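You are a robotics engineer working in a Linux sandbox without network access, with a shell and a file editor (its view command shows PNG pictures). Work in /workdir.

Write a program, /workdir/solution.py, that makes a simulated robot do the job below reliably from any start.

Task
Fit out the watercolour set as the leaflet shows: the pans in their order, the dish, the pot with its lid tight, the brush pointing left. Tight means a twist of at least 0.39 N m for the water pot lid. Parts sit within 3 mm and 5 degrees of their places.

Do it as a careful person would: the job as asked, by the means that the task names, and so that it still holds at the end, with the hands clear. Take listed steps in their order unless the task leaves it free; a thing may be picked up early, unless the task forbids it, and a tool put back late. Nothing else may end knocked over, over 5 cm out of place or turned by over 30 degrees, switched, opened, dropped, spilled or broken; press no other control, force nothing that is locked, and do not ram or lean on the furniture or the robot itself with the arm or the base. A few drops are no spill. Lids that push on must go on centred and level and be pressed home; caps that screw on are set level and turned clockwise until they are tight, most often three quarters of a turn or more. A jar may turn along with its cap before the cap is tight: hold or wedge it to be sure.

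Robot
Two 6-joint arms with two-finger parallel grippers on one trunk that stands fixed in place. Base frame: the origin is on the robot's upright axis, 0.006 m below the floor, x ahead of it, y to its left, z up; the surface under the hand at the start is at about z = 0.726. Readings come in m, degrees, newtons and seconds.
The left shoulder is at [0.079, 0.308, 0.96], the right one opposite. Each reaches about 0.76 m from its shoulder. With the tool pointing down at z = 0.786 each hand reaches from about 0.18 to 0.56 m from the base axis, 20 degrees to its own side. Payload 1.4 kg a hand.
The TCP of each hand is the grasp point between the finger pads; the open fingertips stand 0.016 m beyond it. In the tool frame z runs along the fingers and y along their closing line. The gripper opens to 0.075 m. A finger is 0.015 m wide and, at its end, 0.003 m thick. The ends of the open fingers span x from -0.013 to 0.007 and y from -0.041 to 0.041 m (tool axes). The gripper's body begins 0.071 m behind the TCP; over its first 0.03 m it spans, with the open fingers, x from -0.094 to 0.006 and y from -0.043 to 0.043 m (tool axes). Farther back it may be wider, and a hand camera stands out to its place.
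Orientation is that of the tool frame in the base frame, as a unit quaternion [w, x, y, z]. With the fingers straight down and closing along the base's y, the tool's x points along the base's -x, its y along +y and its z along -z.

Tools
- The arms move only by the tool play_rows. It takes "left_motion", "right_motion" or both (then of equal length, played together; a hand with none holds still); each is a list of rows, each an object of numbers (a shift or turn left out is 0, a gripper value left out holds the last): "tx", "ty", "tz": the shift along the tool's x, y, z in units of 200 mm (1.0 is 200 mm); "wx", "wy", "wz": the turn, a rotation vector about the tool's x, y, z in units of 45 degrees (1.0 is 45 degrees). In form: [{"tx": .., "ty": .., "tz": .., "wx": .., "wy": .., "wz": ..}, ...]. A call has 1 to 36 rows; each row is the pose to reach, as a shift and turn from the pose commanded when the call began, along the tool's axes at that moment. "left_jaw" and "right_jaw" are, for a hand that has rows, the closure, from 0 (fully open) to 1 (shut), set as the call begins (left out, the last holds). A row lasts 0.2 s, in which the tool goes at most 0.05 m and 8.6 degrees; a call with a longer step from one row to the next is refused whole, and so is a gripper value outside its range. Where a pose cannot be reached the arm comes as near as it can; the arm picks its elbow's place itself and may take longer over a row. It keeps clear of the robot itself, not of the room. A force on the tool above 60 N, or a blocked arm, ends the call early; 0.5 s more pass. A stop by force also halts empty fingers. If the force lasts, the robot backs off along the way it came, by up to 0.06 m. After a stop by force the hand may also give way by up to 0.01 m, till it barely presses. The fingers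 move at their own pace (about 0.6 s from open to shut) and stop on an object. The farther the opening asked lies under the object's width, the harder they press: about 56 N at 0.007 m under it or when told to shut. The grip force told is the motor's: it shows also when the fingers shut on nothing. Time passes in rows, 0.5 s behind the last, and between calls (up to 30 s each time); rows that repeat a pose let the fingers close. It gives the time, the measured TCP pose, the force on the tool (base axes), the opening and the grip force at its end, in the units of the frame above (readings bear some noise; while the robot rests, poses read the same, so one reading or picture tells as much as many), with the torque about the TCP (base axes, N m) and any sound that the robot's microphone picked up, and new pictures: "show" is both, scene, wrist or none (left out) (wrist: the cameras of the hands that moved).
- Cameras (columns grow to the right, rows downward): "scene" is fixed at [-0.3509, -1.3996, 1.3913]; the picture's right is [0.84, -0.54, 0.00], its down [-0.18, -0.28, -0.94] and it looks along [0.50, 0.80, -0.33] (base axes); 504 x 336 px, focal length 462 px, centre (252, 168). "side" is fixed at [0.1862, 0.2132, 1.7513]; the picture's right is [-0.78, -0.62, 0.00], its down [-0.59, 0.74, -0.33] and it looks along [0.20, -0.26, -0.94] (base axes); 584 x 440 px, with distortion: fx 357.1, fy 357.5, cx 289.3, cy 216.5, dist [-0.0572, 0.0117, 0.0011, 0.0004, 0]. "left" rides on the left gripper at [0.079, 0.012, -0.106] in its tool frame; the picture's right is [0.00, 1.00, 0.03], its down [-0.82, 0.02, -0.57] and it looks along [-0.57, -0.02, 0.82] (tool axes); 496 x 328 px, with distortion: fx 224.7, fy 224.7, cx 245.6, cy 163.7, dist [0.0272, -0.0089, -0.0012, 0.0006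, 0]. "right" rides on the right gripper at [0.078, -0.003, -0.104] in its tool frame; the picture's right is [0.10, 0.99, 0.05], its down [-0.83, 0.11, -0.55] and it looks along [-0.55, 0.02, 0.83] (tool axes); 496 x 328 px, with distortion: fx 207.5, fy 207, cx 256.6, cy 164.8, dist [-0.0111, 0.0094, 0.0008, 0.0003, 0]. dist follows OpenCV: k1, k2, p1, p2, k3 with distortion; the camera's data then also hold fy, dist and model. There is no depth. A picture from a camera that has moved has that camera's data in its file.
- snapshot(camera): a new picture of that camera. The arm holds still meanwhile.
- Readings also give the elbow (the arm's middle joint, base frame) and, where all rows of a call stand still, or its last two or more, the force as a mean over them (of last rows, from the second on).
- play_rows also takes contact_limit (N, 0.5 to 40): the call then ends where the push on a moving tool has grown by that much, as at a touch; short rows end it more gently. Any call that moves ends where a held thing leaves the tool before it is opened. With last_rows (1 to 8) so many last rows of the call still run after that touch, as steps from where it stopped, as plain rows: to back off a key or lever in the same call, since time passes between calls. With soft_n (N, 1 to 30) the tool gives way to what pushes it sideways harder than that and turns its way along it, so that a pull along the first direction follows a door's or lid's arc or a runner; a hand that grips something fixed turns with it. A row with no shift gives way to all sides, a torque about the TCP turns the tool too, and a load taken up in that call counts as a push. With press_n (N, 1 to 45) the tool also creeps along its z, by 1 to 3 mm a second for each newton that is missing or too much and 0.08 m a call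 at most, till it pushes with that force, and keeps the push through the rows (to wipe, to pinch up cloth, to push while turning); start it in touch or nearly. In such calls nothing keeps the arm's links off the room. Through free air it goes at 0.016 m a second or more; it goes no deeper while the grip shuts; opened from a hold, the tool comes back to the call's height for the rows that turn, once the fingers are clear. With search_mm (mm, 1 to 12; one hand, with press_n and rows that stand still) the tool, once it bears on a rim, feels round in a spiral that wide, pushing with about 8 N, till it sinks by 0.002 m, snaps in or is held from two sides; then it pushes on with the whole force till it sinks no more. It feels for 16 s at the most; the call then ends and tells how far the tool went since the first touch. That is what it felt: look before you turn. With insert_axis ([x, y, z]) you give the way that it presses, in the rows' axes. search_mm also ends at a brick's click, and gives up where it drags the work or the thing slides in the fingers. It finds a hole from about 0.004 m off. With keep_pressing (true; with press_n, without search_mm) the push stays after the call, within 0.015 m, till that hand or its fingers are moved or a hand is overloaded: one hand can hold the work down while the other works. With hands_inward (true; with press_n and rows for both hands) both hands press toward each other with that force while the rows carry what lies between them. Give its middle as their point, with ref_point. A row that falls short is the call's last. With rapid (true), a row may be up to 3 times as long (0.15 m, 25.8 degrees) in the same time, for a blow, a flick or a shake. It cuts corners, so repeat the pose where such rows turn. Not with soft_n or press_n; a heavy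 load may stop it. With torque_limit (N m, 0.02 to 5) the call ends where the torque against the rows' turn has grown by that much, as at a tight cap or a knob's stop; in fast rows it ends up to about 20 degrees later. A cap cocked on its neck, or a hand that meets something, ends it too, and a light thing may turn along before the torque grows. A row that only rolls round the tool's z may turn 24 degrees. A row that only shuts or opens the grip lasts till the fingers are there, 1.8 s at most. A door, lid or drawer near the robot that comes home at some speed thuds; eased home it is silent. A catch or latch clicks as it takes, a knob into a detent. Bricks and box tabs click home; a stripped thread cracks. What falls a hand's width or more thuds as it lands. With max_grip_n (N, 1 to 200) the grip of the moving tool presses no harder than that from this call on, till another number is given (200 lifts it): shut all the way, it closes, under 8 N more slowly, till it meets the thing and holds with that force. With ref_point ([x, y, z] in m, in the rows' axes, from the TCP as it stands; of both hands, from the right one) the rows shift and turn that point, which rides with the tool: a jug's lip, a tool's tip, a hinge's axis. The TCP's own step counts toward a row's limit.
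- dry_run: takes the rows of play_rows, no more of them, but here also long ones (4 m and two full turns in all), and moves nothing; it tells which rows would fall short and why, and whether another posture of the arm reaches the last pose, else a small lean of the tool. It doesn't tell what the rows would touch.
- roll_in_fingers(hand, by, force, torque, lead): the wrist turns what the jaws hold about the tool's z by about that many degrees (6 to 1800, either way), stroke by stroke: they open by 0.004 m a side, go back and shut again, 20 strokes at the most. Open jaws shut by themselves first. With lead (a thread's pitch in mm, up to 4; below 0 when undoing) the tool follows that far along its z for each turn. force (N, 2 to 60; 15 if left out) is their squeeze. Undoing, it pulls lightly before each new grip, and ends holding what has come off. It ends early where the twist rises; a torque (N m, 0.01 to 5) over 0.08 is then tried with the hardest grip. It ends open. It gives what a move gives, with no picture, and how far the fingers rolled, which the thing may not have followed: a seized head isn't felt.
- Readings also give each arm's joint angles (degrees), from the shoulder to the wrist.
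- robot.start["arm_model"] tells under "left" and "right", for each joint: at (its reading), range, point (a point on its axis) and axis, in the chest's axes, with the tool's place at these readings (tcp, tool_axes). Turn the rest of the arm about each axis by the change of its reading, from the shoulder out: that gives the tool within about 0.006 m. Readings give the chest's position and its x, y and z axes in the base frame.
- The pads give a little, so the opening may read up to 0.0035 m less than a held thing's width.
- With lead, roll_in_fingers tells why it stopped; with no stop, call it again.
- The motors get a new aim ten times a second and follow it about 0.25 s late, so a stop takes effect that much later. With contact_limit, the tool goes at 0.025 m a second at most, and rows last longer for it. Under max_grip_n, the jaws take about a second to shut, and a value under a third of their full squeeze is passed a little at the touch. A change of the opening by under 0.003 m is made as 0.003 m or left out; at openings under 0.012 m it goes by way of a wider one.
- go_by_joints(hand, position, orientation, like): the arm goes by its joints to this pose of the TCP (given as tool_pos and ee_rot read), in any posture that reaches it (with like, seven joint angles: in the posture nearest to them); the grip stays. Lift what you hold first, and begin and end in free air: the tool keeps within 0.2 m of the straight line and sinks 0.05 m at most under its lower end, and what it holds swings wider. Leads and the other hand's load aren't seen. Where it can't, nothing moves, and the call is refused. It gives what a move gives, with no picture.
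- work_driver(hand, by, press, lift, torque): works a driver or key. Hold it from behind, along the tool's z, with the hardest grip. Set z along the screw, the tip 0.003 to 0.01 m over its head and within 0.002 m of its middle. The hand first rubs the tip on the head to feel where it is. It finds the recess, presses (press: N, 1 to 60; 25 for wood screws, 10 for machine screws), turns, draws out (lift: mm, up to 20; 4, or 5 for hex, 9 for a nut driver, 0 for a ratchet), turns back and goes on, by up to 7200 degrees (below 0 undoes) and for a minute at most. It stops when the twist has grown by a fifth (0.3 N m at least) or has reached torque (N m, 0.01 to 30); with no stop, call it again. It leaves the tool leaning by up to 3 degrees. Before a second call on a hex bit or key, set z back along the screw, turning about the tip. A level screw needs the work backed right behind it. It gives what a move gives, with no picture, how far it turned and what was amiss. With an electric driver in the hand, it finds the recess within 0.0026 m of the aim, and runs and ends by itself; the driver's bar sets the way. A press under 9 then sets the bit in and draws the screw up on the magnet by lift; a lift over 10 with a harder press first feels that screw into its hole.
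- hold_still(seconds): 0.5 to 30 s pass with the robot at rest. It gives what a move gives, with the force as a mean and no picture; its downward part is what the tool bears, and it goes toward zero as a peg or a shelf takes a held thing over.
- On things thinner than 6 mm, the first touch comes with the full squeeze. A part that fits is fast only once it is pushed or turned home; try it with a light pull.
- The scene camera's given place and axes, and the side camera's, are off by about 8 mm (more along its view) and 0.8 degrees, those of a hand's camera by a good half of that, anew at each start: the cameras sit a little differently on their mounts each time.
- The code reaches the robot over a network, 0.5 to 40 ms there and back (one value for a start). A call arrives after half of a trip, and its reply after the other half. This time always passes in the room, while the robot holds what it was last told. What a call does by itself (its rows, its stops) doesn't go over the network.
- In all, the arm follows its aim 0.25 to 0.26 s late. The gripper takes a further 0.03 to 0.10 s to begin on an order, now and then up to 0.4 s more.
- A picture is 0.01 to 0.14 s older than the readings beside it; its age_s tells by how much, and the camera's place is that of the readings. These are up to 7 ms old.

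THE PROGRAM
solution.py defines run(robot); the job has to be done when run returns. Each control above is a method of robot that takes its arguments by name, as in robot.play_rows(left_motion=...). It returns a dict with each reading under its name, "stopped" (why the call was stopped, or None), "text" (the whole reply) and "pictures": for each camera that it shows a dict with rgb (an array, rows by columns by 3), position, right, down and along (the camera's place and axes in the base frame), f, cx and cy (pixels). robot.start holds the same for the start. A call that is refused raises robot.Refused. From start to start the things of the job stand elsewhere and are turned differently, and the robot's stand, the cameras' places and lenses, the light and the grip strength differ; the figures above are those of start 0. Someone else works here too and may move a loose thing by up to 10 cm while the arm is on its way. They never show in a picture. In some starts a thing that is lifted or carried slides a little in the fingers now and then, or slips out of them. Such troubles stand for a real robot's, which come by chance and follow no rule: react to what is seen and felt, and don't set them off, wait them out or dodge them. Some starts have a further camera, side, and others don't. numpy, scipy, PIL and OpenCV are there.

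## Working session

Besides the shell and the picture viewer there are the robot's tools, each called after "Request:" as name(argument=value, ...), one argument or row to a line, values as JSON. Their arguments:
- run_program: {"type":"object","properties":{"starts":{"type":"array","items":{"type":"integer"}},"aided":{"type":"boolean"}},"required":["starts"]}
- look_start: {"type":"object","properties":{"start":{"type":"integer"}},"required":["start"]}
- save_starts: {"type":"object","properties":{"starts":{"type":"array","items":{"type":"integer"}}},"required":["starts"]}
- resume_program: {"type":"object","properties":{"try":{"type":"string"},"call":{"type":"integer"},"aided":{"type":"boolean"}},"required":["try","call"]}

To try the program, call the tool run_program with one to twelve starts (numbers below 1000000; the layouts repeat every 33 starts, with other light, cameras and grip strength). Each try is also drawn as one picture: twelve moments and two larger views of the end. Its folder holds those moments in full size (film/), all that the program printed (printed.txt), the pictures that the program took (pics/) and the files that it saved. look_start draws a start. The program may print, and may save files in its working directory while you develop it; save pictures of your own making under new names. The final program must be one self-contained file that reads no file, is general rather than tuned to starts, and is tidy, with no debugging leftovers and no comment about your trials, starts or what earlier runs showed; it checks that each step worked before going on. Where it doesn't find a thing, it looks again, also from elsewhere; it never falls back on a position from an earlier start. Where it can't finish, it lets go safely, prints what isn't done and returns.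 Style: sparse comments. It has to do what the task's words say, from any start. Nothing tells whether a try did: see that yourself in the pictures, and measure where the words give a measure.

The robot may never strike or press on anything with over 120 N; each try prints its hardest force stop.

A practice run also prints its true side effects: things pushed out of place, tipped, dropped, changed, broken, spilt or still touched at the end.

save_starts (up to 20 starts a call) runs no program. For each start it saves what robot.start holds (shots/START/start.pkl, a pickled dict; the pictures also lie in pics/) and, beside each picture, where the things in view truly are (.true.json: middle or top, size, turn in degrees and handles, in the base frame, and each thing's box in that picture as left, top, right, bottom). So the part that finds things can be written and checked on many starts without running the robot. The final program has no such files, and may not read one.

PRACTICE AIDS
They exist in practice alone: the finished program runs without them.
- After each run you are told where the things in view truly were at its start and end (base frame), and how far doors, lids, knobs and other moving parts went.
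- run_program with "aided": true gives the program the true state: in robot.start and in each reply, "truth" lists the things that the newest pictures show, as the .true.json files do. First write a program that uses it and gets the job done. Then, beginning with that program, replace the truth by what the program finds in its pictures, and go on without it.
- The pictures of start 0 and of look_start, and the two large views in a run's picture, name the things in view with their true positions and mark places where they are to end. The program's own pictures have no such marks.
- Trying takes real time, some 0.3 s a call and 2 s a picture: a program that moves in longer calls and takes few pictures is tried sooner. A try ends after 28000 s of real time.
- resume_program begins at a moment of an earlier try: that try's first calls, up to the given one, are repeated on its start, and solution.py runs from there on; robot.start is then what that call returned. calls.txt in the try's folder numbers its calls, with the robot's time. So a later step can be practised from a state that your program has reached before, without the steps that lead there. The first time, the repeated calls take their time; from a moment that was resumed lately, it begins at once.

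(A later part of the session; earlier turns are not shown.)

```bash
cd /workdir/dev; cat src/50_detect.py src/60_hand.py
```

```text
# ---------------------------------------------------------------- finding things

TABLE_X, TABLE_Y = np.arange(0.05, 0.9, 6 * MM), np.arange(-0.7, 0.7, 6 * MM)


def redness(image):
    return np.log((image[..., 0] + 8) / (image[..., 1] + 8))


def refine_holder(view, T, k, shape):
    """Pull the outline onto the picture from far off, then try the inner edges both ways round."""
    def outline(eye):
        model = holder_shape(eye, k)
        model = model[(model[:, 12] == 21) | (model[:, 12] == 20) & ~model[:, 9:12].any(1)]
        model[:, 9:12] = (0.55, -1.0, 0.0)
        return model

    loose = spread(30, 5)
    T = fit_pose(view, outline, T, loose / 4, reaches=(14, 10, 7, 5)).T
    fits = [fit_pose(view, shape, T @ turn(EZ * a), loose, 8 * MM, reaches=(4, 3, 3, 2, 1.5)) for a in (0, np.pi)]
    return max(fits, key=lambda fit: fit.support)


def whole_holder(fit, seats=(8, 9)):
    """The empty round seats have to agree, or the fit could be a pocket off."""
    if fit.support < 0.68 or fit.count < 150:
        return False
    model, _, error, trust = fit.data
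    return all(np.sum((model[:, 12] == seat) & (np.abs(error) < 0.9) & (trust > 0.3)) >= 12 for seat in seats)


def find_slabs(evidence, z, half):
    """Poses of a rectangle that covers the evidence, one for each direction, the best first."""
    cell = TABLE_X[1] - TABLE_X[0]
    n = int(norm(half) / cell) + 6
    X, Y = np.meshgrid(*[np.arange(-n, n + 1) * cell] * 2)
    found = []
    for a in np.arange(-90, 90, 4) * DEG:
        out = np.maximum(np.abs(X * np.cos(a) + Y * np.sin(a)) - half[0], np.abs(Y * np.cos(a) - X * np.sin(a)) - half[1])
        kernel = (out < 0) - 1.0 * ((out > 8 * MM) & (out < 32 * MM))
        score = cv2.filter2D(evidence.astype(np.float32), -1, kernel.astype(np.float32), borderType=cv2.BORDER_CONSTANT)
        i, j = np.unravel_index(score.argmax(), score.shape)
        found.append((score[i, j] / np.abs(kernel).sum(), pose(rot(EZ * a), (TABLE_X[j], TABLE_Y[i], z))))
    return [T for score, T in sorted(found, key=lambda f: -f[0]) if score > 0.22]


def find_holder(view, z, k, shape, seats):
    image, valid = view.plan(shift(0, 0, z), TABLE_X, TABLE_Y)
    if valid.sum() < 500:
        return None
    red, light = redness(image), image.mean(2)
    pale = np.median(red[valid & (light >= np.percentile(light[valid], 92))])
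    brown = np.clip((red - np.clip(pale, -0.05, 0.12) - 0.11) / 0.08, -1, 1) * valid
    fits = (refine_holder(view, T, k, shape) for T in find_slabs(brown, z, np.array([HOLDER_X, HOLDER_Y]) * k)[:3])
    return next((fit for fit in fits if whole_holder(fit, seats)), None)


def find_board(views, z, k):
    votes, count = 0, 0
    for view in views:
        image, valid = view.plan(shift(0, 0, z), TABLE_X, TABLE_Y)
        red, light = redness(image), image.mean(2)
        pale = (red > -0.1) & (red < 0.3) & (light > 0.72 * np.percentile(light * valid, 98))
        votes, count = votes + valid * (1.0 * pale - (red < -0.13)), count + valid
    return next(iter(find_slabs(votes / (count + 1), z, np.array([BOARD_X, BOARD_Y]) * k)), None)


def board_rays(view, board, k):
    """A few lines of sight (camera axes) that graze the board's edges, each with its edge sample."""
    fit = fit_pose(view, lambda eye: board_shape(eye, k), board, np.r_[[6 * MM] * 3, [0.6 * DEG] * 3],
                   reaches=(12, 8, 5, 3, 2))
    if fit.count < 15:
        return []
    model, target, error, trust = fit.data
    out = []
    for inward in (EX, -EX, EY, -EY):
        good = np.flatnonzero((model[:, 6:9] @ inward > 0.5) & (np.abs(error) < 0.6) & (trust > 0.6))
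        for i in good[[1, -2]] if len(good) > 9 else ():
            out.append((view.rays(target[i]) @ view.T[:3, :3], model[i, :3] / k, model[i, 3:6]))
    return out


def spots(view, model, plane, xs, ys, yaws, least, count):
    """The best places of a flat edge model in the picture laid onto a plane."""
    image, valid = view.plan(plane, xs, ys)
    change, cell = model[0, 9:12], xs[1] - xs[0]
    grey = cv2.GaussianBlur(image @ change.astype(np.float32), (0, 0), 0.7)
    level = cv2.blur(image.mean(2), (7, 7)) + 30
    gx, gy = [cv2.Sobel(grey, cv2.CV_32F, *d) / 8 / level * valid for d in ((1, 0), (0, 1))]
    size = np.sqrt(gx * gx + gy * gy + 0.012 ** 2)
    pad = int(norm(model[:, :2]).max() / cell) + 2
    maps = [np.pad(cv2.dilate(np.maximum((gx * float(np.cos(a)) + gy * float(np.sin(a))) / size, 0) ** 4, None), pad)
            for a in np.arange(24) * 15 * DEG]
    scores = np.zeros((len(yaws),) + grey.shape, np.float32)
    for score, yaw in zip(scores, yaws):
        R = rot(EZ * yaw)
        for row in model[::max(1, len(model) // 32)]:
            x, y = np.rint(R[:2] @ row[:3] / cell).astype(int) + pad
            normal = R @ row[6:9] * np.sign(row[9:12] @ change)
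            score += maps[round(np.arctan2(normal[1], normal[0]) / (15 * DEG)) % 24][y:y + len(ys), x:x + len(xs)]
    best = scores.max(0) / len(model[::max(1, len(model) // 32)])
    peaks = np.argwhere((best >= cv2.dilate(best, np.ones((15, 15)))) & (best > least))
    return [plane @ pose(rot(EZ * yaws[scores[:, i, j].argmax()]), (xs[j], ys[i], 0))
            for i, j in sorted(peaks, key=lambda p: -best[tuple(p)])[:count]]


def colours_at(view, T, points):
    uv = view.project(apply(T, points[:, :3]))
    return view.sample(uv)[view.sees(uv) | (view.sees(uv).sum() < 9)]


def looks_like_pan(view, T, k):
    paint = colours_at(view, T, rectangle((0, 0, 0), 6, 13, ANY, 3) * k)
    rim = colours_at(view, T, rectangle((0, 0, 0), PAN_X - 0.5, PAN_Y - 0.5, ANY, 3) * k).min(1)
    return paint.std(0).mean() < 0.05 * view.white and np.percentile(rim, 65) > 0.5 * view.white


def looks_like_dish(view, T, k):
    glaze = colours_at(view, T, np.vstack([ring((0, 0, 0), r, ANY, 16) for r in (6, 15, 24)]) * k)
    return np.percentile(glaze.min(1), 15) > 0.4 * view.white and np.median(glaze.min(1) / glaze.max(1)) > 0.74


def looks_like_pot(view, T, k):
    red, green, blue = np.median(colours_at(view, T, np.vstack([ring((0, 0, z), 10, ANY, 16) for z in (0, -20)]) * k), 0)
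    return min(green, blue) > 1.25 * red + 4 and 0.65 < (blue + 3) / (green + 3) < 1.5


def looks_like_lid(view, T, k):
    top = colours_at(view, T, np.vstack([ring((0, 0, 0), r, ANY, 16) for r in (6, 15)]) * k)
    return top.std(0).mean() < 0.05 * view.white and np.ptp(top.mean(0)) < 0.3 * top.mean() + 6


def looks_like_brush(view, T, k):
    handle, hair = [redness(colours_at(view, T, line(a * EX, b * EX, EY, ANY, 4) * k)) for a, b in ((-28, 80), (-85, -40))]
    return np.percentile(handle, 20) > max(0.25, np.median(hair))


PAINTS = {"yellow": (1.0, 0.92, 0.38), "orange": (0.98, 0.62, 0.3), "red": (0.88, 0.22, 0.24),
          "purple": (0.6, 0.28, 0.74), "blue": (0.22, 0.4, 0.82), "green": (0.3, 0.7, 0.35),
          "brown": (0.58, 0.34, 0.23), "black": (0.25, 0.25, 0.25)}


def paint_costs(tints):
    """How unlike each paint (rows) each of the tints (columns) is. A tint is a colour divided by white."""
    def features(c):
        chroma = c - c.mean(1, keepdims=True)
        return np.hstack([chroma / (norm(chroma)[:, None] + 0.1), c])
    return norm(features(np.array(list(PAINTS.values())))[:, None] - features(np.array(tints))) ** 2


def tint_of(view, T, k):
    paint = np.median(colours_at(view, T, rectangle((0, 0, 0), 6, 13, ANY, 3) * k), 0)
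    return paint / view.hand.white


def sightings(view, part, ground, k):
    """Fits of all that looks like this part, standing on ground of about that height."""
    middle = view.on_plane((view.c[0], 0.4 * view.h), ground + part.top * k)
    span = np.arange(-180, 181) * np.clip(norm(middle - view.T[:3, 3]) / 200, 0.8 * MM, 1.6 * MM)
    flat = part.outline(EZ, k)
    yaws = np.arange(0, part.period, 3.5 / max(part.half)) if part.period else [0.0]
    found = []
    for T in spots(view, flat[flat[:, 12] == 0], shift(middle), span, span, yaws, 0.45, part.tries):
        fits = [fit_pose(view, lambda eye: part.outline(eye, k), start, np.r_[[8 * MM] * 3, 7 * DEG, 7 * DEG, 10 * DEG],
                         search=max(part.half) * k / 4) for start in part.mistakes(T, k)]
        found += [fit for fit in fits if fit.count > 0.62 * len(flat) and fit.support > 0.72 and part.check(view, fit.T, k)]
    return found


def read_panel(view, sheet):
    """The tints of the eight pans in the leaflet's view from above, left to right, if the picture shows it."""
    xs, ys = np.arange(-0.3, 0.42, 2.5 * MM), np.arange(-0.03, 0.3, 2.5 * MM)
    for k in (0.36 * MM, 0.33 * MM, 0.39 * MM):
        frame = scaled(rectangle((0, 0, 0), HOLDER_X, HOLDER_Y, DARKER, 9, 0, 6), k)
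        for T in spots(view, frame, sheet, xs, ys, np.array([-4, 0, 4]) * DEG, 0.55, 4):
            fit = fit_pose(view, lambda eye: frame, T, np.r_[[20 * MM] * 3, [8 * DEG] * 3], reaches=(5, 3, 2, 1.5))
            pans = np.array([pocket_middle(i) for i in range(8)])
            uv = view.project(apply(fit.T, np.vstack([pans, [(*DISH_SEAT, 0), (*POT_SEAT, 0), (0, 0, 0)]]) * k))
            light = view.sample(uv).mean(1)
            if fit.count > 0.8 * len(frame) and view.sees(uv).all() and light[8] > 1.6 * max(light[9:]):
                return np.mean([colours_at(view, fit.T, (pans + y * EY) * k) for y in (-8, 0, 8)], 0) / light[8]
    return None
# ---------------------------------------------------------------- hands

OPEN = 0.075
ROW_UNITS = np.repeat([0.2, 45 * DEG], 3)
# How far an arm's errors may go: trunk turn, joint zeros, sag, tool turn, base shift, stretch of the workspace.
ERROR_SPREAD = np.r_[np.r_[[1.8] * 3, 1.8, 1.2, 1.2, 3, 1.6, 1.6, 0.3, 0.5, 2, 1.5, [0.2] * 3] * DEG,
                     [4 * MM] * 3, [0.4 * MM] * 9]
# Friction makes each joint trail its command. After a run-up from above, all trail by a known amount.
RUN_UP = np.array([0.1, -1.05, -0.3, 1.35, 1.3, 1.45]) * DEG
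TRAIL = np.array([0, 0.27, 0.05, -0.33, -0.43, -0.55]) * DEG


class Trouble(Exception):
    """A step didn't work out."""


class Hand:
    """One arm. Poses are true poses: the readings corrected by the errors learnt from the pictures."""

    def __init__(self, robot, name):
        self.robot, self.name, self.reply = robot, name, robot.start
        chest = pose(np.array(robot.start["chest axes"], float).T, robot.start["chest position"])
        self.chain = Chain(robot.start["arm_model"][name], chest)
        self.side = np.sign(self.chain.base[1])
        self.errors, self.lead = np.zeros(len(ERROR_SPREAD)), np.zeros(6)
        self.command = self.reading
        self.mount = self.told_mount = inv(self.reading) @ View(robot.start["pictures"][name]).T
        self.carried, self.white = {}, 230.0
        self.home = self.polar(30, 0.25, 0.97, 0)

    @property
    def reading(self):
        return pose(from_quaternion(self.reply[self.name + "_ee_rot"]), self.reply[self.name + "_tool_pos"])

    @property
    def gap(self):
        return self.reply[self.name + "_finger_gap"]

    @property
    def T(self):
        return self.true(self.reading)

    def error_basis(self, read):
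        q = self.chain.solve(read)[0]
        _, joints, axes = self.chain.walk(q)
        about = lambda axes, points: np.hstack([np.cross(axes, read[:3, 3] - points), axes]).T
        J = about(axes, joints)
        lever = np.sum(np.cross(EZ, apply(read, [-0.02, 0, -0.1]) - joints) * axes, 1) / 0.1
        place = (read[:3, 3] - [0.4, 0.15 * self.side, 0.8]) / 0.1
        return np.hstack([about(np.eye(3), self.chain.base * EZ), J, (J * lever)[:, 1:5],
                          about(read[:3, :3].T, read[:3, 3]), np.eye(6, 3), np.kron(np.eye(6, 3), place)])

    def true(self, read):
        return nudge(read, self.error_basis(read) @ self.errors)

    def read(self, T):
        read = T
        for _ in range(3):
            read = nudge(T, -self.error_basis(read) @ self.errors)
        return read

    def room(self, T):
        rough = self.chain.solve(T)[1]
        return rough if rough < -0.5 else self.chain.solve(self.read(T))[1]

    def bearing(self, p):
        return np.arctan2(p[1] - self.chain.base[1], p[0] - self.chain.base[0])

    def facing(self, p, pitch=0.0, roll=0.0):
        """The tool at p, pointing down, leaning outward by pitch and rolled about its own axis."""
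        return pose(rot(EZ * self.bearing(p)) @ rot(-EY * pitch) @ rot(EZ * roll) @ DOWN, p)

    def polar(self, bearing, radius, z, pitch):
        """A pose by its bearing (degrees, outward of straight ahead) and distance from the arm's base."""
        x, y, _ = self.chain.base + radius * rot(EZ * bearing * DEG * self.side)[:, 0]
        return self.facing((x, y, z), pitch * DEG)

    def aimed(self, target, distance, roll=0, pitch=0):
        """A pose from which the camera sees the target clear of the fingers, or None."""
        back = shift(-self.mount[:3, 3] - distance * unit([-0.3, 0, 0.95]))
        tries = (self.facing(target, (pitch + more) * DEG, roll * DEG) @ back for more in range(0, 50, 5))
        return next((T for T in tries if self.room(T) > 5 * DEG and T[2, 3] > target[2] + 0.06), None)

    def raised(self, T, by):
        """T lifted, and drawn in as far as the reach demands."""
        inward = -rot(EZ * self.bearing(T[:3, 3]))[:, 0]
        read = self.read(shift(EZ * by) @ T)
        reached = (back for back in np.arange(0, 0.3, 2 * MM) if self.chain.solve(shift(inward * back) @ read)[1] > DEG)
        return shift(EZ * by + inward * next(reached, 0)) @ T

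    def play(self, reads, opening=None, **options):
        """Command these readings, one a row."""
        if opening is not None:
            options[self.name + "_jaw"] = float(np.clip(1 - opening / OPEN, 0, 1))
        for first in range(0, len(reads), 36):
            steps = [np.round(gap_between(np.eye(4), inv(self.command) @ read) / ROW_UNITS, 3)
                     for read in reads[first:first + 36]]
            rows = [dict(zip(("tx", "ty", "tz", "wx", "wy", "wz"), step.tolist())) for step in steps]
            self.reply = self.robot.play_rows(**{self.name + "_motion": rows}, **options)
            self.command = self.command @ nudge(np.eye(4), steps[-1] * ROW_UNITS)
            astray = norm(gap_between(self.command, self.reading)[:3]) > 0.02
            why = self.reply["stopped"] or astray and "it fell short"
            if why or "out of reach" in self.reply["text"]:
                self.settle()
            if why:
                raise Trouble("%s hand: %s" % (self.name, why))

    def settle(self):
        """After a move that was cut short, make the commanded pose a known one again."""
        self.command, like = self.reading, np.zeros(7)
        like[self.chain.used] = self.chain.solve(self.command)[0] / DEG
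        with contextlib.suppress(self.robot.Refused):
            self.reply = self.robot.go_by_joints(hand=self.name, position=self.command[:3, 3].tolist(),
                                                 orientation=to_quaternion(self.command).tolist(), like=like.tolist())

    def between(self, A, B, pace, rate=7.5 * DEG):
        d = gap_between(A, B)
        n = int(max(1, np.ceil(norm(d[:3]) / pace), np.ceil(norm(d[3:]) / rate)))
        return [nudge(A, d * (i + 1) / n) for i in range(n)]

    def arc(self, start, goal):
        """Rows from one reading to another by way of the joints, with the height changing evenly."""
        q0, q1 = self.chain.solve(start)[0], self.chain.solve(goal)[0]
        path = []
        for t in np.linspace(0, 1, 81)[1:-1]:
            A = self.chain.walk(q0 + (q1 - q0) * t)[0]
            level = shift(0, 0, start[2, 3] + (goal[2, 3] - start[2, 3]) * t - A[2, 3]) @ A
            path.append(level if self.chain.solve(level)[1] > 0 else A)
        path.append(goal)
        rows = [start]
        for here, ahead in zip(path, path[1:] + [None]):
            d = None if ahead is None else gap_between(rows[-1], ahead)
            if d is None or norm(d[:3]) > 0.03 or norm(d[3:]) > 7.5 * DEG:
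                rows += self.between(rows[-1], here, 0.035)
        return rows

    def step(self, d, pace=0.006, **options):
        """Shift the command by d."""
        goal = self.chain.nearest(self.read(self.raised(shift(d) @ self.true(self.command), 0)))
        self.play(self.between(self.command, goal, pace) + [goal], **options)

    def command_for(self, T, more=0):
        return self.chain.nearest(self.read(nudge(T, self.lead)), TRAIL + more)

    def move(self, T, **options):
        """Go exactly to a pose nearby, in free air."""
        above, goal = self.command_for(T, RUN_UP), self.command_for(T)
        self.play(self.between(self.command, above, 7 * MM) + [above] + self.between(above, goal, 2 * MM) + [goal], **options)
        most = spread(2.5, 0.8)
        note('miss', gap_between(self.T, T) / U, 'lead', self.lead / U, 'trail', (self.chain.solve(self.command)[0] - self.chain.solve(self.reading)[0]) / DEG)
        self.lead = np.clip(self.lead + 0.35 * np.clip(gap_between(self.T, T), -most, most), -most, most)

    def lower(self, *poses):
        """Go on downward through these poses, slowly enough for a touch."""
        rows = [self.command]
        for T in poses:
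            rows += self.between(rows[-1], self.command_for(T), 0.9 * MM, 1.5 * DEG)
            rows += rows[-1:]
        self.play(rows[1:])

    def set_jaw(self, opening, rows=3, **options):
        self.play([self.command] * rows, opening, **options)

    def look(self):
        """A picture taken at rest."""
        for _ in range(3):
            view = View(self.robot.snapshot(camera=self.name)["pictures"][self.name])
            if norm(gap_between(view.T, self.reading @ self.told_mount)[:3]) < 0.4 * MM:
                break
            self.play([self.command] * 2)
        view.hand, view.reading, view.gap = self, self.reading, self.gap
        view.eye, view.grazing, view.found = None, [], {}
        return self.locate(view)

    @functools.lru_cache(64)
    def body(self, gap):
        """Points on fingers, gripper, wrist and camera, in the tool's frame."""
        points = []
        for z in (16, 13, 9, 4, -2, -9, -17, -26, -35, -44, -53, -64):
            thick = np.interp(-z, -FINGER_OUTER[:, 2], FINGER_OUTER[:, 1])
            back = np.interp(-z, -FINGER_INNER[1:, 2], FINGER_INNER[1:, 0])
            across = [side * (gap / 2 / MM + t) for side in (-1, 1) for t in (0, thick)]
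            points += itertools.product(np.linspace(back, 6.5, 4), across, [z])
        points += itertools.product(np.linspace(-94, 8, 5), np.linspace(-48, 48, 5), (-66, -100))
        points += itertools.product((-80, -8), (-38, 38), (-140, -195))
        camera = apply(self.told_mount, np.array(list(itertools.product((-20, -7, 7, 20), (-9, 9), (-18, 0)))) * MM)
        return np.vstack([np.array(points) * MM, camera])

    def locate(self, view):
        view.tool = self.true(view.reading)
        view.T = view.tool @ self.mount
        view.free[:] = 1
        blank_gripper(view, view.tool, view.gap + 6 * MM * bool(self.carried))
        return view

    def learn_mount(self, views):
        """Find how the camera sits from the fingers' outline, which stays sharp in the mean of the views."""
        view = View(dict(self.robot.start["pictures"][self.name], rgb=np.mean([v.rgb for v in views], 0)))
        view.T = self.mount
        model = finger_shape(np.mean([v.gap for v in views]))
        moves = np.array(list(itertools.product(np.arange(-12, 13) * MM, repeat=3)))
        T = shift(moves[sweep(view, model, np.eye(4), moves).argmax()])
        fit = fit_pose(view, lambda eye: model, T, np.r_[[4 * MM] * 3, [0.3 * DEG] * 3])
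        if fit.support > 0.7:
            self.mount = inv(fit.T) @ self.mount
        self.white = np.median([v.white for v in views])


def learn_errors(hands, views, holder, board, k):
    """Fit both arms' errors, the poses of holder and board and the set's scale to what the views saw of them."""
    views = [view for view in views if view.eye is not None or view.grazing]
    bases = [view.hand.error_basis(view.reading) * ERROR_SPREAD for view in views]
    units = np.r_[[MM] * 3, [DEG] * 3]
    level = 0.1 * DEG if slope(holder) < 1.3 * DEG and any(view.grazing for view in views) else 2 * DEG

    def unpack(x):
        return (nudge(holder, x[:6] * units), nudge(board, np.r_[x[6:9], 0, 0, x[9]] * units), MM * (1 + x[10] / 100),
                dict(zip(hands, x[11:].reshape(len(hands), -1))))

    def misfit(x):
        H, B, scale, errors = unpack(x)
        one_trunk = (errors[hands[0]] - errors[hands[1]])[:3] * 6
        out = [x[11:], one_trunk, [x[10] / 3], x[6:10] / 50, H[:2, 2] / level]
        for view, basis in zip(views, bases):
            tool = nudge(view.reading, basis @ errors[view.hand])
            if view.eye is not None:
                d = gap_between(tool, H @ pose(view.eye, view.eye[:3, 3] * scale) @ inv(view.hand.mount))
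                d /= units * np.repeat([0.9, 0.2], 3) * max(1, norm(view.eye[:3, 3]) / 250) ** 2
                out.append(d / (1 + d @ d / 25) ** 0.4)
            if view.grazing:
                rays, points, tangents = map(np.array, zip(*view.grazing))
                C = inv(B) @ tool @ view.hand.mount
                sight = points * scale - C[:3, 3]
                d = np.sum(unit(np.cross(rays @ C[:3, :3].T, tangents)) * unit(sight), 1) / 0.005
                out.append(d / (1 + d * d / 6) ** 0.4)
        return np.concatenate(out)

    x = np.concatenate([np.zeros(10), [(k / MM - 1) * 100]] + [hand.errors / ERROR_SPREAD for hand in hands])
    holder, board, k, errors = unpack(least_squares(misfit, x, max_nfev=15, ftol=1e-3).x)
    for hand in hands:
        hand.errors = errors[hand] * ERROR_SPREAD
    return holder, board, k
```

```bash
cd /workdir/dev; cat src/65_parts.py src/70_bench.py
```

```text
# ---------------------------------------------------------------- parts

TIP = np.array([0.5, 0, 10.15]) * MM  # the middle of the fingertip, which reaches TIP_R beyond it
TIP_R = 5.85 * MM


def grip_pose(depth, pitch, yaw=0.0, along=0.0):
    """The tool in a part's frame, its tips reaching this deep and leaning about the closing line."""
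    corner = TIP_R * (np.cos(pitch) + abs(np.sin(pitch)) + 1) / 2
    return shift(along, 0, corner - depth) @ turn(EZ * yaw) @ turn(-EY * pitch) @ pose(DOWN) @ shift(-TIP)


class Grip:
    def __init__(self, T, width, cost, spare=7 * MM, neat=True):
        self.T, self.width, self.cost, self.opening, self.neat = T, width, cost, width + 2 * spare, neat


class Part:
    """A round part. Its frame lies in the middle of its top; sizes are in mm at scale 1.

    rim is where its foot meets the mouth of its seat, in the holder's frame; from there it sinks by depth."""
    period, tries, aside, tip, squeeze = 0.0, 6, 2.4, 5.0, 40
    play = np.array([12, 12, 0.03])  # how freely a fit may turn it about its axes

    def __init__(self, name):
        self.name, self.T, self.home, self.failures = name, None, None, 0

    @property
    def top(self):
        return self.height

    def shape(self, eye, k):
        return self.outline(eye, k)

    def mistakes(self, T, k):
        return [T]

    def turns(self):
        """The turns that leave the part looking the same."""
        return [turn(EZ * a * DEG) for a in range(0, 360, 15)]

    def entries(self, sight):
        """Ways to slide it into its seat, each with the tilt that goes with it. The camera is least sure along its sight."""
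        return [(way, np.cross(EZ, way) * self.tip * DEG) for way in np.outer((1, -1), unit(sight * [1, 1, 0]))]

    def clamped(self, T):
        """Its pose in the tool's frame, once the jaws have centred and squared it."""
        return pose(swing(T[:3, 2], T[:3, 2] * [1, 0, 1]) @ T[:3, :3], T[:3, 3] * [1, 0, 1])

    def grips(self, k):
        return [Grip(grip_pose(self.bite * MM, pitch * DEG), 2 * self.half[1] * k, ((pitch - 8) / 30) ** 2)
                for pitch in (-10, 0, 10, 20, 28, 35, 42, 48)]

    def box(self, T, k):
        return T @ shift(0, 0, -self.height / 2 * k), np.r_[self.half, self.height / 2] * k, not self.period

    def points(self, k):
        T, half, is_round = self.box(np.eye(4), k)
        rim = ring((0, 0, 0), half[0], ANY, 12) if is_round else rectangle((0, 0, 0), *half[:2], ANY, 7 * MM, 0, -3 * MM)
        return apply(T, np.vstack([rim[:, :3] + side * half[2] * EZ for side in (-1, 1)]))

    def sunk(self, k):
        """How deep in its seat the part is let go, with the fingertips clear of the holder."""
        return min(self.depth * k, self.height * k - (self.bite + 2) * MM)

    def seat(self, k, above=None):
        """The part's pose in the holder's frame: seated, or with its foot this high above the rim."""
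        return shift(np.add(self.rim, (0, 0, self.height)) * k + EZ * (-self.depth * k if above is None else above))


class Pan(Part):
    half, height, depth, bite = (PAN_X, PAN_Y), PAN_Z, 6.0, 6.3
    period, tries, aside, play = np.pi, 24, 1.7, np.array([12, 12, 8])
    check = staticmethod(looks_like_pan)

    def __init__(self, paint):
        super().__init__(paint + " pan")
        ink = np.array(PAINTS[paint]) - 0.8
        self.paint, self.ink, self.rim = paint, 1.2 * ink / np.abs(ink).sum(), None

    def outline(self, eye, k):
        return paint_shape(eye, k, self.ink)

    def shape(self, eye, k):
        return pan_shape(eye, k, self.ink)

    def turns(self):
        return [np.eye(4), turn(EZ * np.pi)]

    def entries(self, sight):
        return [(np.array([x, y, 0]), np.array([-3.2 * y, 5 * x, 0]) * DEG) for x, y in itertools.product((-1, 1), repeat=2)]

    def clamped(self, T):
        across = T[:3, np.abs(T[1, :2]).argmax()]
        return pose(swing(across, across * EY) @ T[:3, :3], T[:3, 3] * [1, 0, 1])

    def grips(self, k):
        """By the ends or by the sides; a far pan also nearer to one edge, or askew so that the jaws square it."""
        grips = []
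        for yaw, half, near, cost in ((0, PAN_Y, 5, 0), (90, PAN_X, 12, 0.5)):
            ways = [(pitch, 0, 0) for pitch in (-20, -10, 0, 10, 20, 28, 35, 42)]
            ways += itertools.product((30, 34, 38, 41, 44, 47, 50), [near], (0, -18, 18))
            for pitch, along, askew in ways:
                T = turn(EZ * yaw * DEG) @ grip_pose(self.bite * MM, pitch * DEG, askew * DEG, -along * MM)
                grips.append(Grip(T, 2 * half * k, ((pitch - 8) / 30) ** 2 + cost + 0.6 * bool(along) + 2 * bool(askew),
                                  (5 + 6 * bool(askew)) * MM, not along))
        return grips


class Dish(Part):
    half, height, depth, bite, rim = (DISH_R, DISH_R), DISH_Z, 5.5, 9.0, (*DISH_SEAT, 0)
    outline, check, tip = staticmethod(dish_shape), staticmethod(looks_like_dish), 4.0


class Pot(Part):
    half, height, depth, bite, rim = (POT_R, POT_R), POT_Z, 13.4, 25.0, (*POT_SEAT, 0)
    outline, check = staticmethod(pot_shape), staticmethod(looks_like_pot)


class Lid(Part):
    half, height, depth, bite, rim = (LID_R, LID_R), LID_Z, 5.8, 9.0, (*POT_SEAT, POT_Z - Pot.depth)
    outline, check, tip, squeeze = staticmethod(lid_shape), staticmethod(looks_like_lid), -6.5, 200

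    def shape(self, eye, k):
        return glossy_lid_shape(eye, k)

    def sunk(self, k):
        return self.depth * k


class Jar(Part):
    """The pot with its lid screwed on."""
    half, height, depth, bite, rim, squeeze = Lid.half, JAR_Z, Pot.depth, Lid.bite, Pot.rim, Lid.squeeze
    outline, shape, check = staticmethod(jar_shape), staticmethod(jar_shape), staticmethod(looks_like_lid)


class Brush(Part):
    """Its frame lies in its middle."""
    half, height, top, depth, bite, rim = (96.4, BRUSH_R), BRUSH_R, 15.0, 9.0, 7.0, (np.mean(CRADLE_XS), CRADLE_Y, CRADLE_Z)
    period, play = 2 * np.pi, np.array([0.03, 6, 8])
    outline, check = staticmethod(brush_shape), staticmethod(looks_like_brush)

    def sunk(self, k):
        return self.depth * k - MM

    def mistakes(self, T, k):
        return [T, T @ shift(60 * k, 0, 0) @ turn(EZ * np.pi)]

    def turns(self):
        return [turn(EX * a * DEG) for a in range(-48, 49, 8)]

    def entries(self, sight):
        return [(np.zeros(3), np.zeros(3))]

    def clamped(self, T):
        return pose(swing(T[:3, 0], T[:3, 0] * [1, 0, 1]) @ T[:3, :3], T[:3, 3] * [1, 0, 1])

    def grips(self, k):
        """The camera looks down on the ferrule or on the end of the handle."""
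        return [Grip(shift(x, 0, 0) @ grip_pose(self.bite * MM, pitch * DEG, yaw), 2 * BRUSH_R * k, ((pitch - 8) / 30) ** 2)
                for yaw, x in ((0, 0), (np.pi, 25 * k)) for pitch in (-20, -10, 0, 10, 20, 30, 38)]

    def box(self, T, k):
        return T, np.r_[self.half, BRUSH_R] * k, False


def distances(points, box):
    """How far the points lie from a box or an upright cylinder; below 0 inside it."""
    T, half, is_round = box
    P = np.abs(apply(inv(T), points))
    if is_round:
        P[..., 0], P[..., 1] = norm(P[..., :2]), 0
    P -= half
    return norm(np.maximum(P, 0)) + np.minimum(P.max(-1), 0)


def clearance(points, boxes, margin=0.0):
    return min((np.min(distances(points, box) - margin) for box in boxes), default=np.inf)
# ---------------------------------------------------------------- what lies where

# Outlooks: bearing, distance from the arm's base, height, pitch.
HIGH = ((20, 0.34, 0.96, 0), (-15, 0.32, 0.98, 0), (-45, 0.36, 0.96, 0), (-50, 0.24, 0.98, 0), (-25, 0.17, 0.93, -12),
        (15, 0.17, 0.93, -12))
LOW = ((-22, 0.21, 0.87, -8), (-22, 0.32, 0.87, 0), (-22, 0.43, 0.88, 0), (-12, 0.47, 0.9, 10), (14, 0.47, 0.9, 10),
       (20, 0.41, 0.9, 0), (20, 0.32, 0.88, 0), (20, 0.21, 0.87, -8))
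WIDE = ((-38, 0.33, 0.87, 0), (-36, 0.46, 0.88, 10), (-22, 0.55, 0.88, 22), (0, 0.55, 0.88, 22), (16, 0.55, 0.88, 22),
        (32, 0.44, 0.88, 5), (40, 0.3, 0.87, 0), (0, 0.4, 0.86, 0), (0, 0.28, 0.86, -5))


class Bench:
    def __init__(self, robot):
        self.hands = [Hand(robot, name) for name in ("left", "right")]
        self.pans = [Pan(paint) for paint in PAINTS]
        self.dish, self.pot, self.lid, self.brush = Dish("dish"), Pot("pot"), Lid("lid"), Brush("brush")
        self.jar, self.tight = Jar("closed pot"), False
        self.parts = self.pans + [self.dish, self.pot, self.lid, self.brush]
        self.holder, self.board, self.k = None, None, MM

    @property
    def table(self):
        return self.board[2, 3] - BOARD_Z * self.k

    @property
    def sheet(self):
        """The plane in which the leaflet leans, behind the board."""
        return self.board @ shift(BOARD_X * self.k + 0.025, 0, 0) @ pose(rot(EY * 20 * DEG) @ np.array([-EY, EZ, -EX]).T)

    def inside(self, slab, half, p):
        """How far inside the outline of the board or the holder a point lies."""
        return np.min(np.array(half) * self.k - np.abs(apply(inv(slab), p)[..., :2]), -1)

    def on_board(self, p):
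        return self.inside(self.board, (BOARD_X, BOARD_Y), p)

    def on_holder(self, p):
        return self.inside(self.holder, (HOLDER_X, HOLDER_Y), p)

    def ground(self, p):
        if self.on_holder(p) > 0:
            return self.holder[2, 3]
        return self.board[2, 3] if self.on_board(p) > 0 else self.table

    def boxes(self, *without):
        """All that a hand must keep clear of."""
        k = self.k
        slab = lambda T, *half: (T @ shift(0, 0, -half[2] * k), np.array(half) * k, False)
        fixed = [slab(shift(0, 0, self.table), 2000, 2000, 100), slab(self.board, BOARD_X, BOARD_Y, 20),
                 slab(self.holder, HOLDER_X, HOLDER_Y, 20), slab(self.sheet @ shift(0.07, 0.1, 0.01), 260, 190, 50),
                 slab(self.board @ shift(0.07, -BOARD_Y * k - 0.14, 0.08), 100, 80, 50),
                 (shift(0, 0, self.hands[0].chain.base[2] - 0.16), np.array([0.168, 0.47, 0.1]), False)]
        fixed += [(shift(hand.chain.base), np.array([0.078, 0.078, 0.13]), True) for hand in self.hands]
        fixed += [slab(self.holder @ shift(np.array([x, CRADLE_Y, CRADLE_Z]) * k), 5, 10, 7) for x in CRADLE_XS]
        return fixed + [part.box(part.T, k) for part in self.parts if part.T is not None and part not in without]

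    def travel(self, hand, goal, opening=None):
        """Up, across and down, no higher than what lies between demands."""
        start, ends = hand.command, (hand.true(hand.command), goal)
        if self.board is None:
            heights, boxes = [max(T[2, 3] for T in ends)], []
        else:
            heights, boxes = min(T[2, 3] for T in ends) + np.arange(0, 0.2, 0.015), self.boxes(*hand.carried)
        points = np.vstack([hand.body(opening or hand.gap)] + [apply(T, part.points(self.k)) for part, T in hand.carried.items()])
        best = -np.inf, None
        for z in heights:
            arc = hand.arc(*[hand.read(hand.raised(T, max(z - T[2, 3], 0))) for T in ends])
            free = clearance(np.array([apply(hand.true(read), points) for read in arc]), boxes)
            if free > best[0] + 2 * MM:
                best = free, arc
            if free > 0.015:
                break
        arc, end = best[1], hand.read(goal)
        rows = hand.between(start, arc[0], 0.015) + arc + arc[-1:] + hand.between(arc[-1], end, 0.015) + [end] * 2
        hand.play(rows, opening)

    def park(self, hand):
        if norm(gap_between(hand.T, hand.home)[:3]) > 0.04:
            self.travel(hand, hand.home)

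    def other(self, hand):
        return self.hands[hand is self.hands[0]]

    def tour(self, hand, poses):
        self.park(self.other(hand))
        for T in poses:
            if T is not None:
                with contextlib.suppress(Trouble):
                    self.travel(hand, hand.raised(T, 0), None if hand.carried else OPEN)
                yield hand.look()

    def holder_edges(self, eye):
        """The edges of the holder and of the pans in it, without those that seated parts hide."""
        seated = [part for part in self.parts if part.home is not None]
        models = [holder_shape(eye, self.k)]
        for pan in (part for part in seated if part in self.pans):
            at = pan.seat(self.k)[:3, 3]
            models.append(scaled(pan.outline(eye - at, self.k)[::3], 1, at))
            models[-1][:, 12] = 30 + seated.index(pan)
        model = np.vstack(models)
        sight = model[:, None, :3] + unit(eye - model[:, None, :3]) * np.arange(0, 0.08, 4 * MM)[:, None]
        shown = np.ones(len(model), bool)
        for i, part in enumerate(seated):
            shown &= (distances(sight, part.box(part.home, self.k)).min(1) > 1.8 * MM) | (model[:, 12] == 30 + i)
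        return model[shown]

    def fit_holder(self, view, search=8 * MM):
        return fit_pose(view, self.holder_edges, self.holder, spread(8, 2), search, reaches=(4, 3, 2, 1.5))

    def spot_holder(self, view):
        """The whole holder, near where it was or anywhere in the view; None if it isn't plainly there."""
        seats = [seat for seat, part in ((8, self.dish), (9, self.pot)) if part.home is None]
        if self.holder is None:
            return find_holder(view, 0.75, self.k, self.holder_edges, seats)
        fit = self.fit_holder(view, 12 * MM)
        return fit if whole_holder(fit, seats) else find_holder(view, self.holder[2, 3], self.k, self.holder_edges, seats)

    def calibrate(self):
        """Find holder and board, and learn from many views of them where the hands truly are."""
        def keep(view, fit):
            if fit is not None:
                eye = inv(fit.T) @ view.T
                view.eye, self.holder = pose(eye, eye[:3, 3] / self.k), fit.T

        def learn(board):
            self.holder, board, self.k = learn_errors(self.hands, views, self.holder, board, self.k)
            for view in views:
                view.hand.locate(view)
            return board

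        views = []
        for aside in (0, -14, 14):
            for hand in self.hands:
                seen = list(self.tour(hand, [hand.polar(bearing + aside, *rest) for bearing, *rest in HIGH]))
                hand.learn_mount(seen)
                for view in map(hand.locate, seen):
                    keep(view, self.spot_holder(view))
                views += seen
            if self.holder is not None:
                break
        else:
            raise Trouble("the holder wasn't found")
        learn(np.eye(4))
        for hand in self.hands[::-1]:
            aims = ((0.33, 0, 0), (0.27, -55, 0), (0.22, -30, 10), (0.2, 0, 0), (0.22, 40, 15), (0.26, 70, 0))
            for view in self.tour(hand, (hand.aimed(self.holder[:3, 3], *aim) for aim in aims)):
                keep(view, self.spot_holder(view))
                views.append(view)
                learn(np.eye(4))
            for view in self.tour(hand, [hand.polar(*outlook) for outlook in LOW]):
                fit = self.fit_holder(view)
                keep(view, fit if whole_holder(fit) else None)
                views.append(view)
        learn(np.eye(4))
        board = find_board(views, self.holder[2, 3] - HOLDER_Z * self.k, self.k)
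        if board is None:
            raise Trouble("the work board wasn't found")
        for _ in range(2):
            for view in views:
                view.grazing = board_rays(view, board, self.k)
            board = learn(board)
        self.board = board
        return views

    def read_leaflet(self, views):
        """Give each pan the pocket in which the leaflet shows its colour."""
        hand = self.hands[1]
        closer = (hand.aimed(apply(self.sheet, (x, 0.06, 0)), 0.27, 0, 30) for x in (0.2, 0.1, 0.28, 0, -0.1))
        readings = [paint_costs(tints) for view in views if (tints := read_panel(view, self.sheet)) is not None]
        for view in self.tour(hand, closer) if len(readings) < 2 else ():
            if (tints := read_panel(view, self.sheet)) is not None:
                readings.append(paint_costs(tints))
        if not readings:
            print("The leaflet couldn't be read: the pans go in the order of the colour wheel.")
        pockets = linear_sum_assignment(sum(readings))[1] if readings else range(8)
        note('leaflet', len(readings), pockets)
        for pan, pocket in zip(self.pans, pockets):
            pan.rim = pocket_middle(pocket)

    def groups(self, views, samples, anywhere):
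        """Sightings of parts like these, gathered by place: (weight, pose, tint), the best supported first."""
        seen = []
        levels = [self.table + 6 * MM] + [self.holder[2, 3] - 3 * MM] * anywhere
        for view, part in itertools.product(views, samples):
            if part not in view.found:
                view.found[part] = [fit for z in levels for fit in sightings(view, part, z, self.k)]
            for fit in view.found[part]:
                p = view.on_plane(view.project(fit.T[:3, 3]), self.ground(fit.T[:3, 3]) + part.top * self.k)
                behind = clearance(np.linspace(p, view.T[:3, 3], 20), self.boxes()[3:4]) < -0.01
                if (anywhere or self.on_holder(p) < 0) and not behind and abs(fit.T[2, 3] - p[2]) < 0.02:
                    weight = fit.support ** 4 * min(1.5, (0.3 / norm(p - view.T[:3, 3])) ** 2)
                    seen.append((weight, pose(rot(EZ * heading(fit.T)), p), tint_of(view, fit.T, self.k), view.hand))
        main = max(self.hands, key=lambda hand: sum(s[0] for s in seen if s[3] is hand))
        groups = []
        for s in sorted(seen, key=lambda s: -s[0]):
            group = next((g for g in groups if norm(g[0][1][:2, 3] - s[1][:2, 3]) < 0.024), None)
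            groups.append([s]) if group is None else group.append(s)
        out = []
        for group in groups:
            weights = np.array([s[0] for s in group])
            T = pose(group[0][1], np.average([s[1][:3, 3] for s in group], 0, weights ** 3))
            # Glare only ever adds white, so the deeper tints are the truer ones.
            tints = sorted([s[2] for s in group if s[3] is main] or [s[2] for s in group], key=min)
            out.append((weights.sum(), T, tints[len(tints) // 4]))
        return sorted(out, key=lambda g: -g[0])

    def assign(self, views, wanted):
        """Set the poses of the wanted parts, and of their kin, from the views. Returns those that weren't found."""
        sure = []
        for kin in [self.pans] + [[part] for part in self.parts[8:]]:
            if not set(kin) & set(wanted):
                continue
            painted = kin is self.pans
            anywhere = any(part.T is not None for part in kin if part in wanted)
            groups = self.groups(views, kin[:1] + kin[3:5], anywhere)[:20]
            cost = np.full((len(kin), len(groups) + len(kin)), 1.0)
            for (i, part), (j, (weight, T, tint)) in itertools.product(enumerate(kin), enumerate(groups)):
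                stayed = part.T is not None and norm(part.T[:2, 3] - T[:2, 3]) < 0.016
                cost[i, j] = (0.6 / (1 + weight) + painted * paint_costs([tint])[i, 0]
                              + (part not in wanted) * (0.08 - 0.3 * stayed) + (part.home is not None and not stayed))
            for i, j in zip(*linear_sum_assignment(cost)):
                if j < len(groups) and groups[j][0] > 0.9 and kin[i].home is None:
                    kin[i].T = groups[j][1]
                    sure.append(kin[i])
                note('assign', kin[i].name, cost[i, j], j < len(groups) and (groups[j][0], groups[j][1][:3, 3] * 1000, groups[j][2]))
        return [part for part in wanted if part not in sure]

    def nearest_hand(self, p):
        return min(self.hands, key=lambda hand: norm(p[:2] - hand.chain.base[:2]) - bool(hand.carried))

    def search(self, wanted, views=()):
        """Look for these parts: in the views at hand, around where they last were, then all over the table."""
        rounds = []
        for p in (np.r_[part.T[:2, 3], self.board[2, 3] + 0.02] for part in wanted if part.T is not None):
            hand = self.nearest_hand(p)
            rounds.append((hand, [hand.aimed(p, 0.24, roll) for roll in (-30, 0, 30)]))
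            rounds.append((hand, [hand.aimed(q, 0.2) for q in ring(p, 0.1, ANY, 6)[:, :3] if q[0] > 0.22]))
        hands = self.hands[::-1] if wanted[0] not in self.pans else self.hands
        rounds += [(hand, [hand.polar(*outlook) for outlook in tour]) for tour in (WIDE, LOW) for hand in hands]
        views = list(views)
        wanted = self.assign(views, wanted)
        for hand, poses in rounds:
            if wanted:
                views += self.tour(hand, poses)
                wanted = self.assign(views, wanted)
        if wanted:
            raise Trouble("not found: " + ", ".join(part.name for part in wanted))
```

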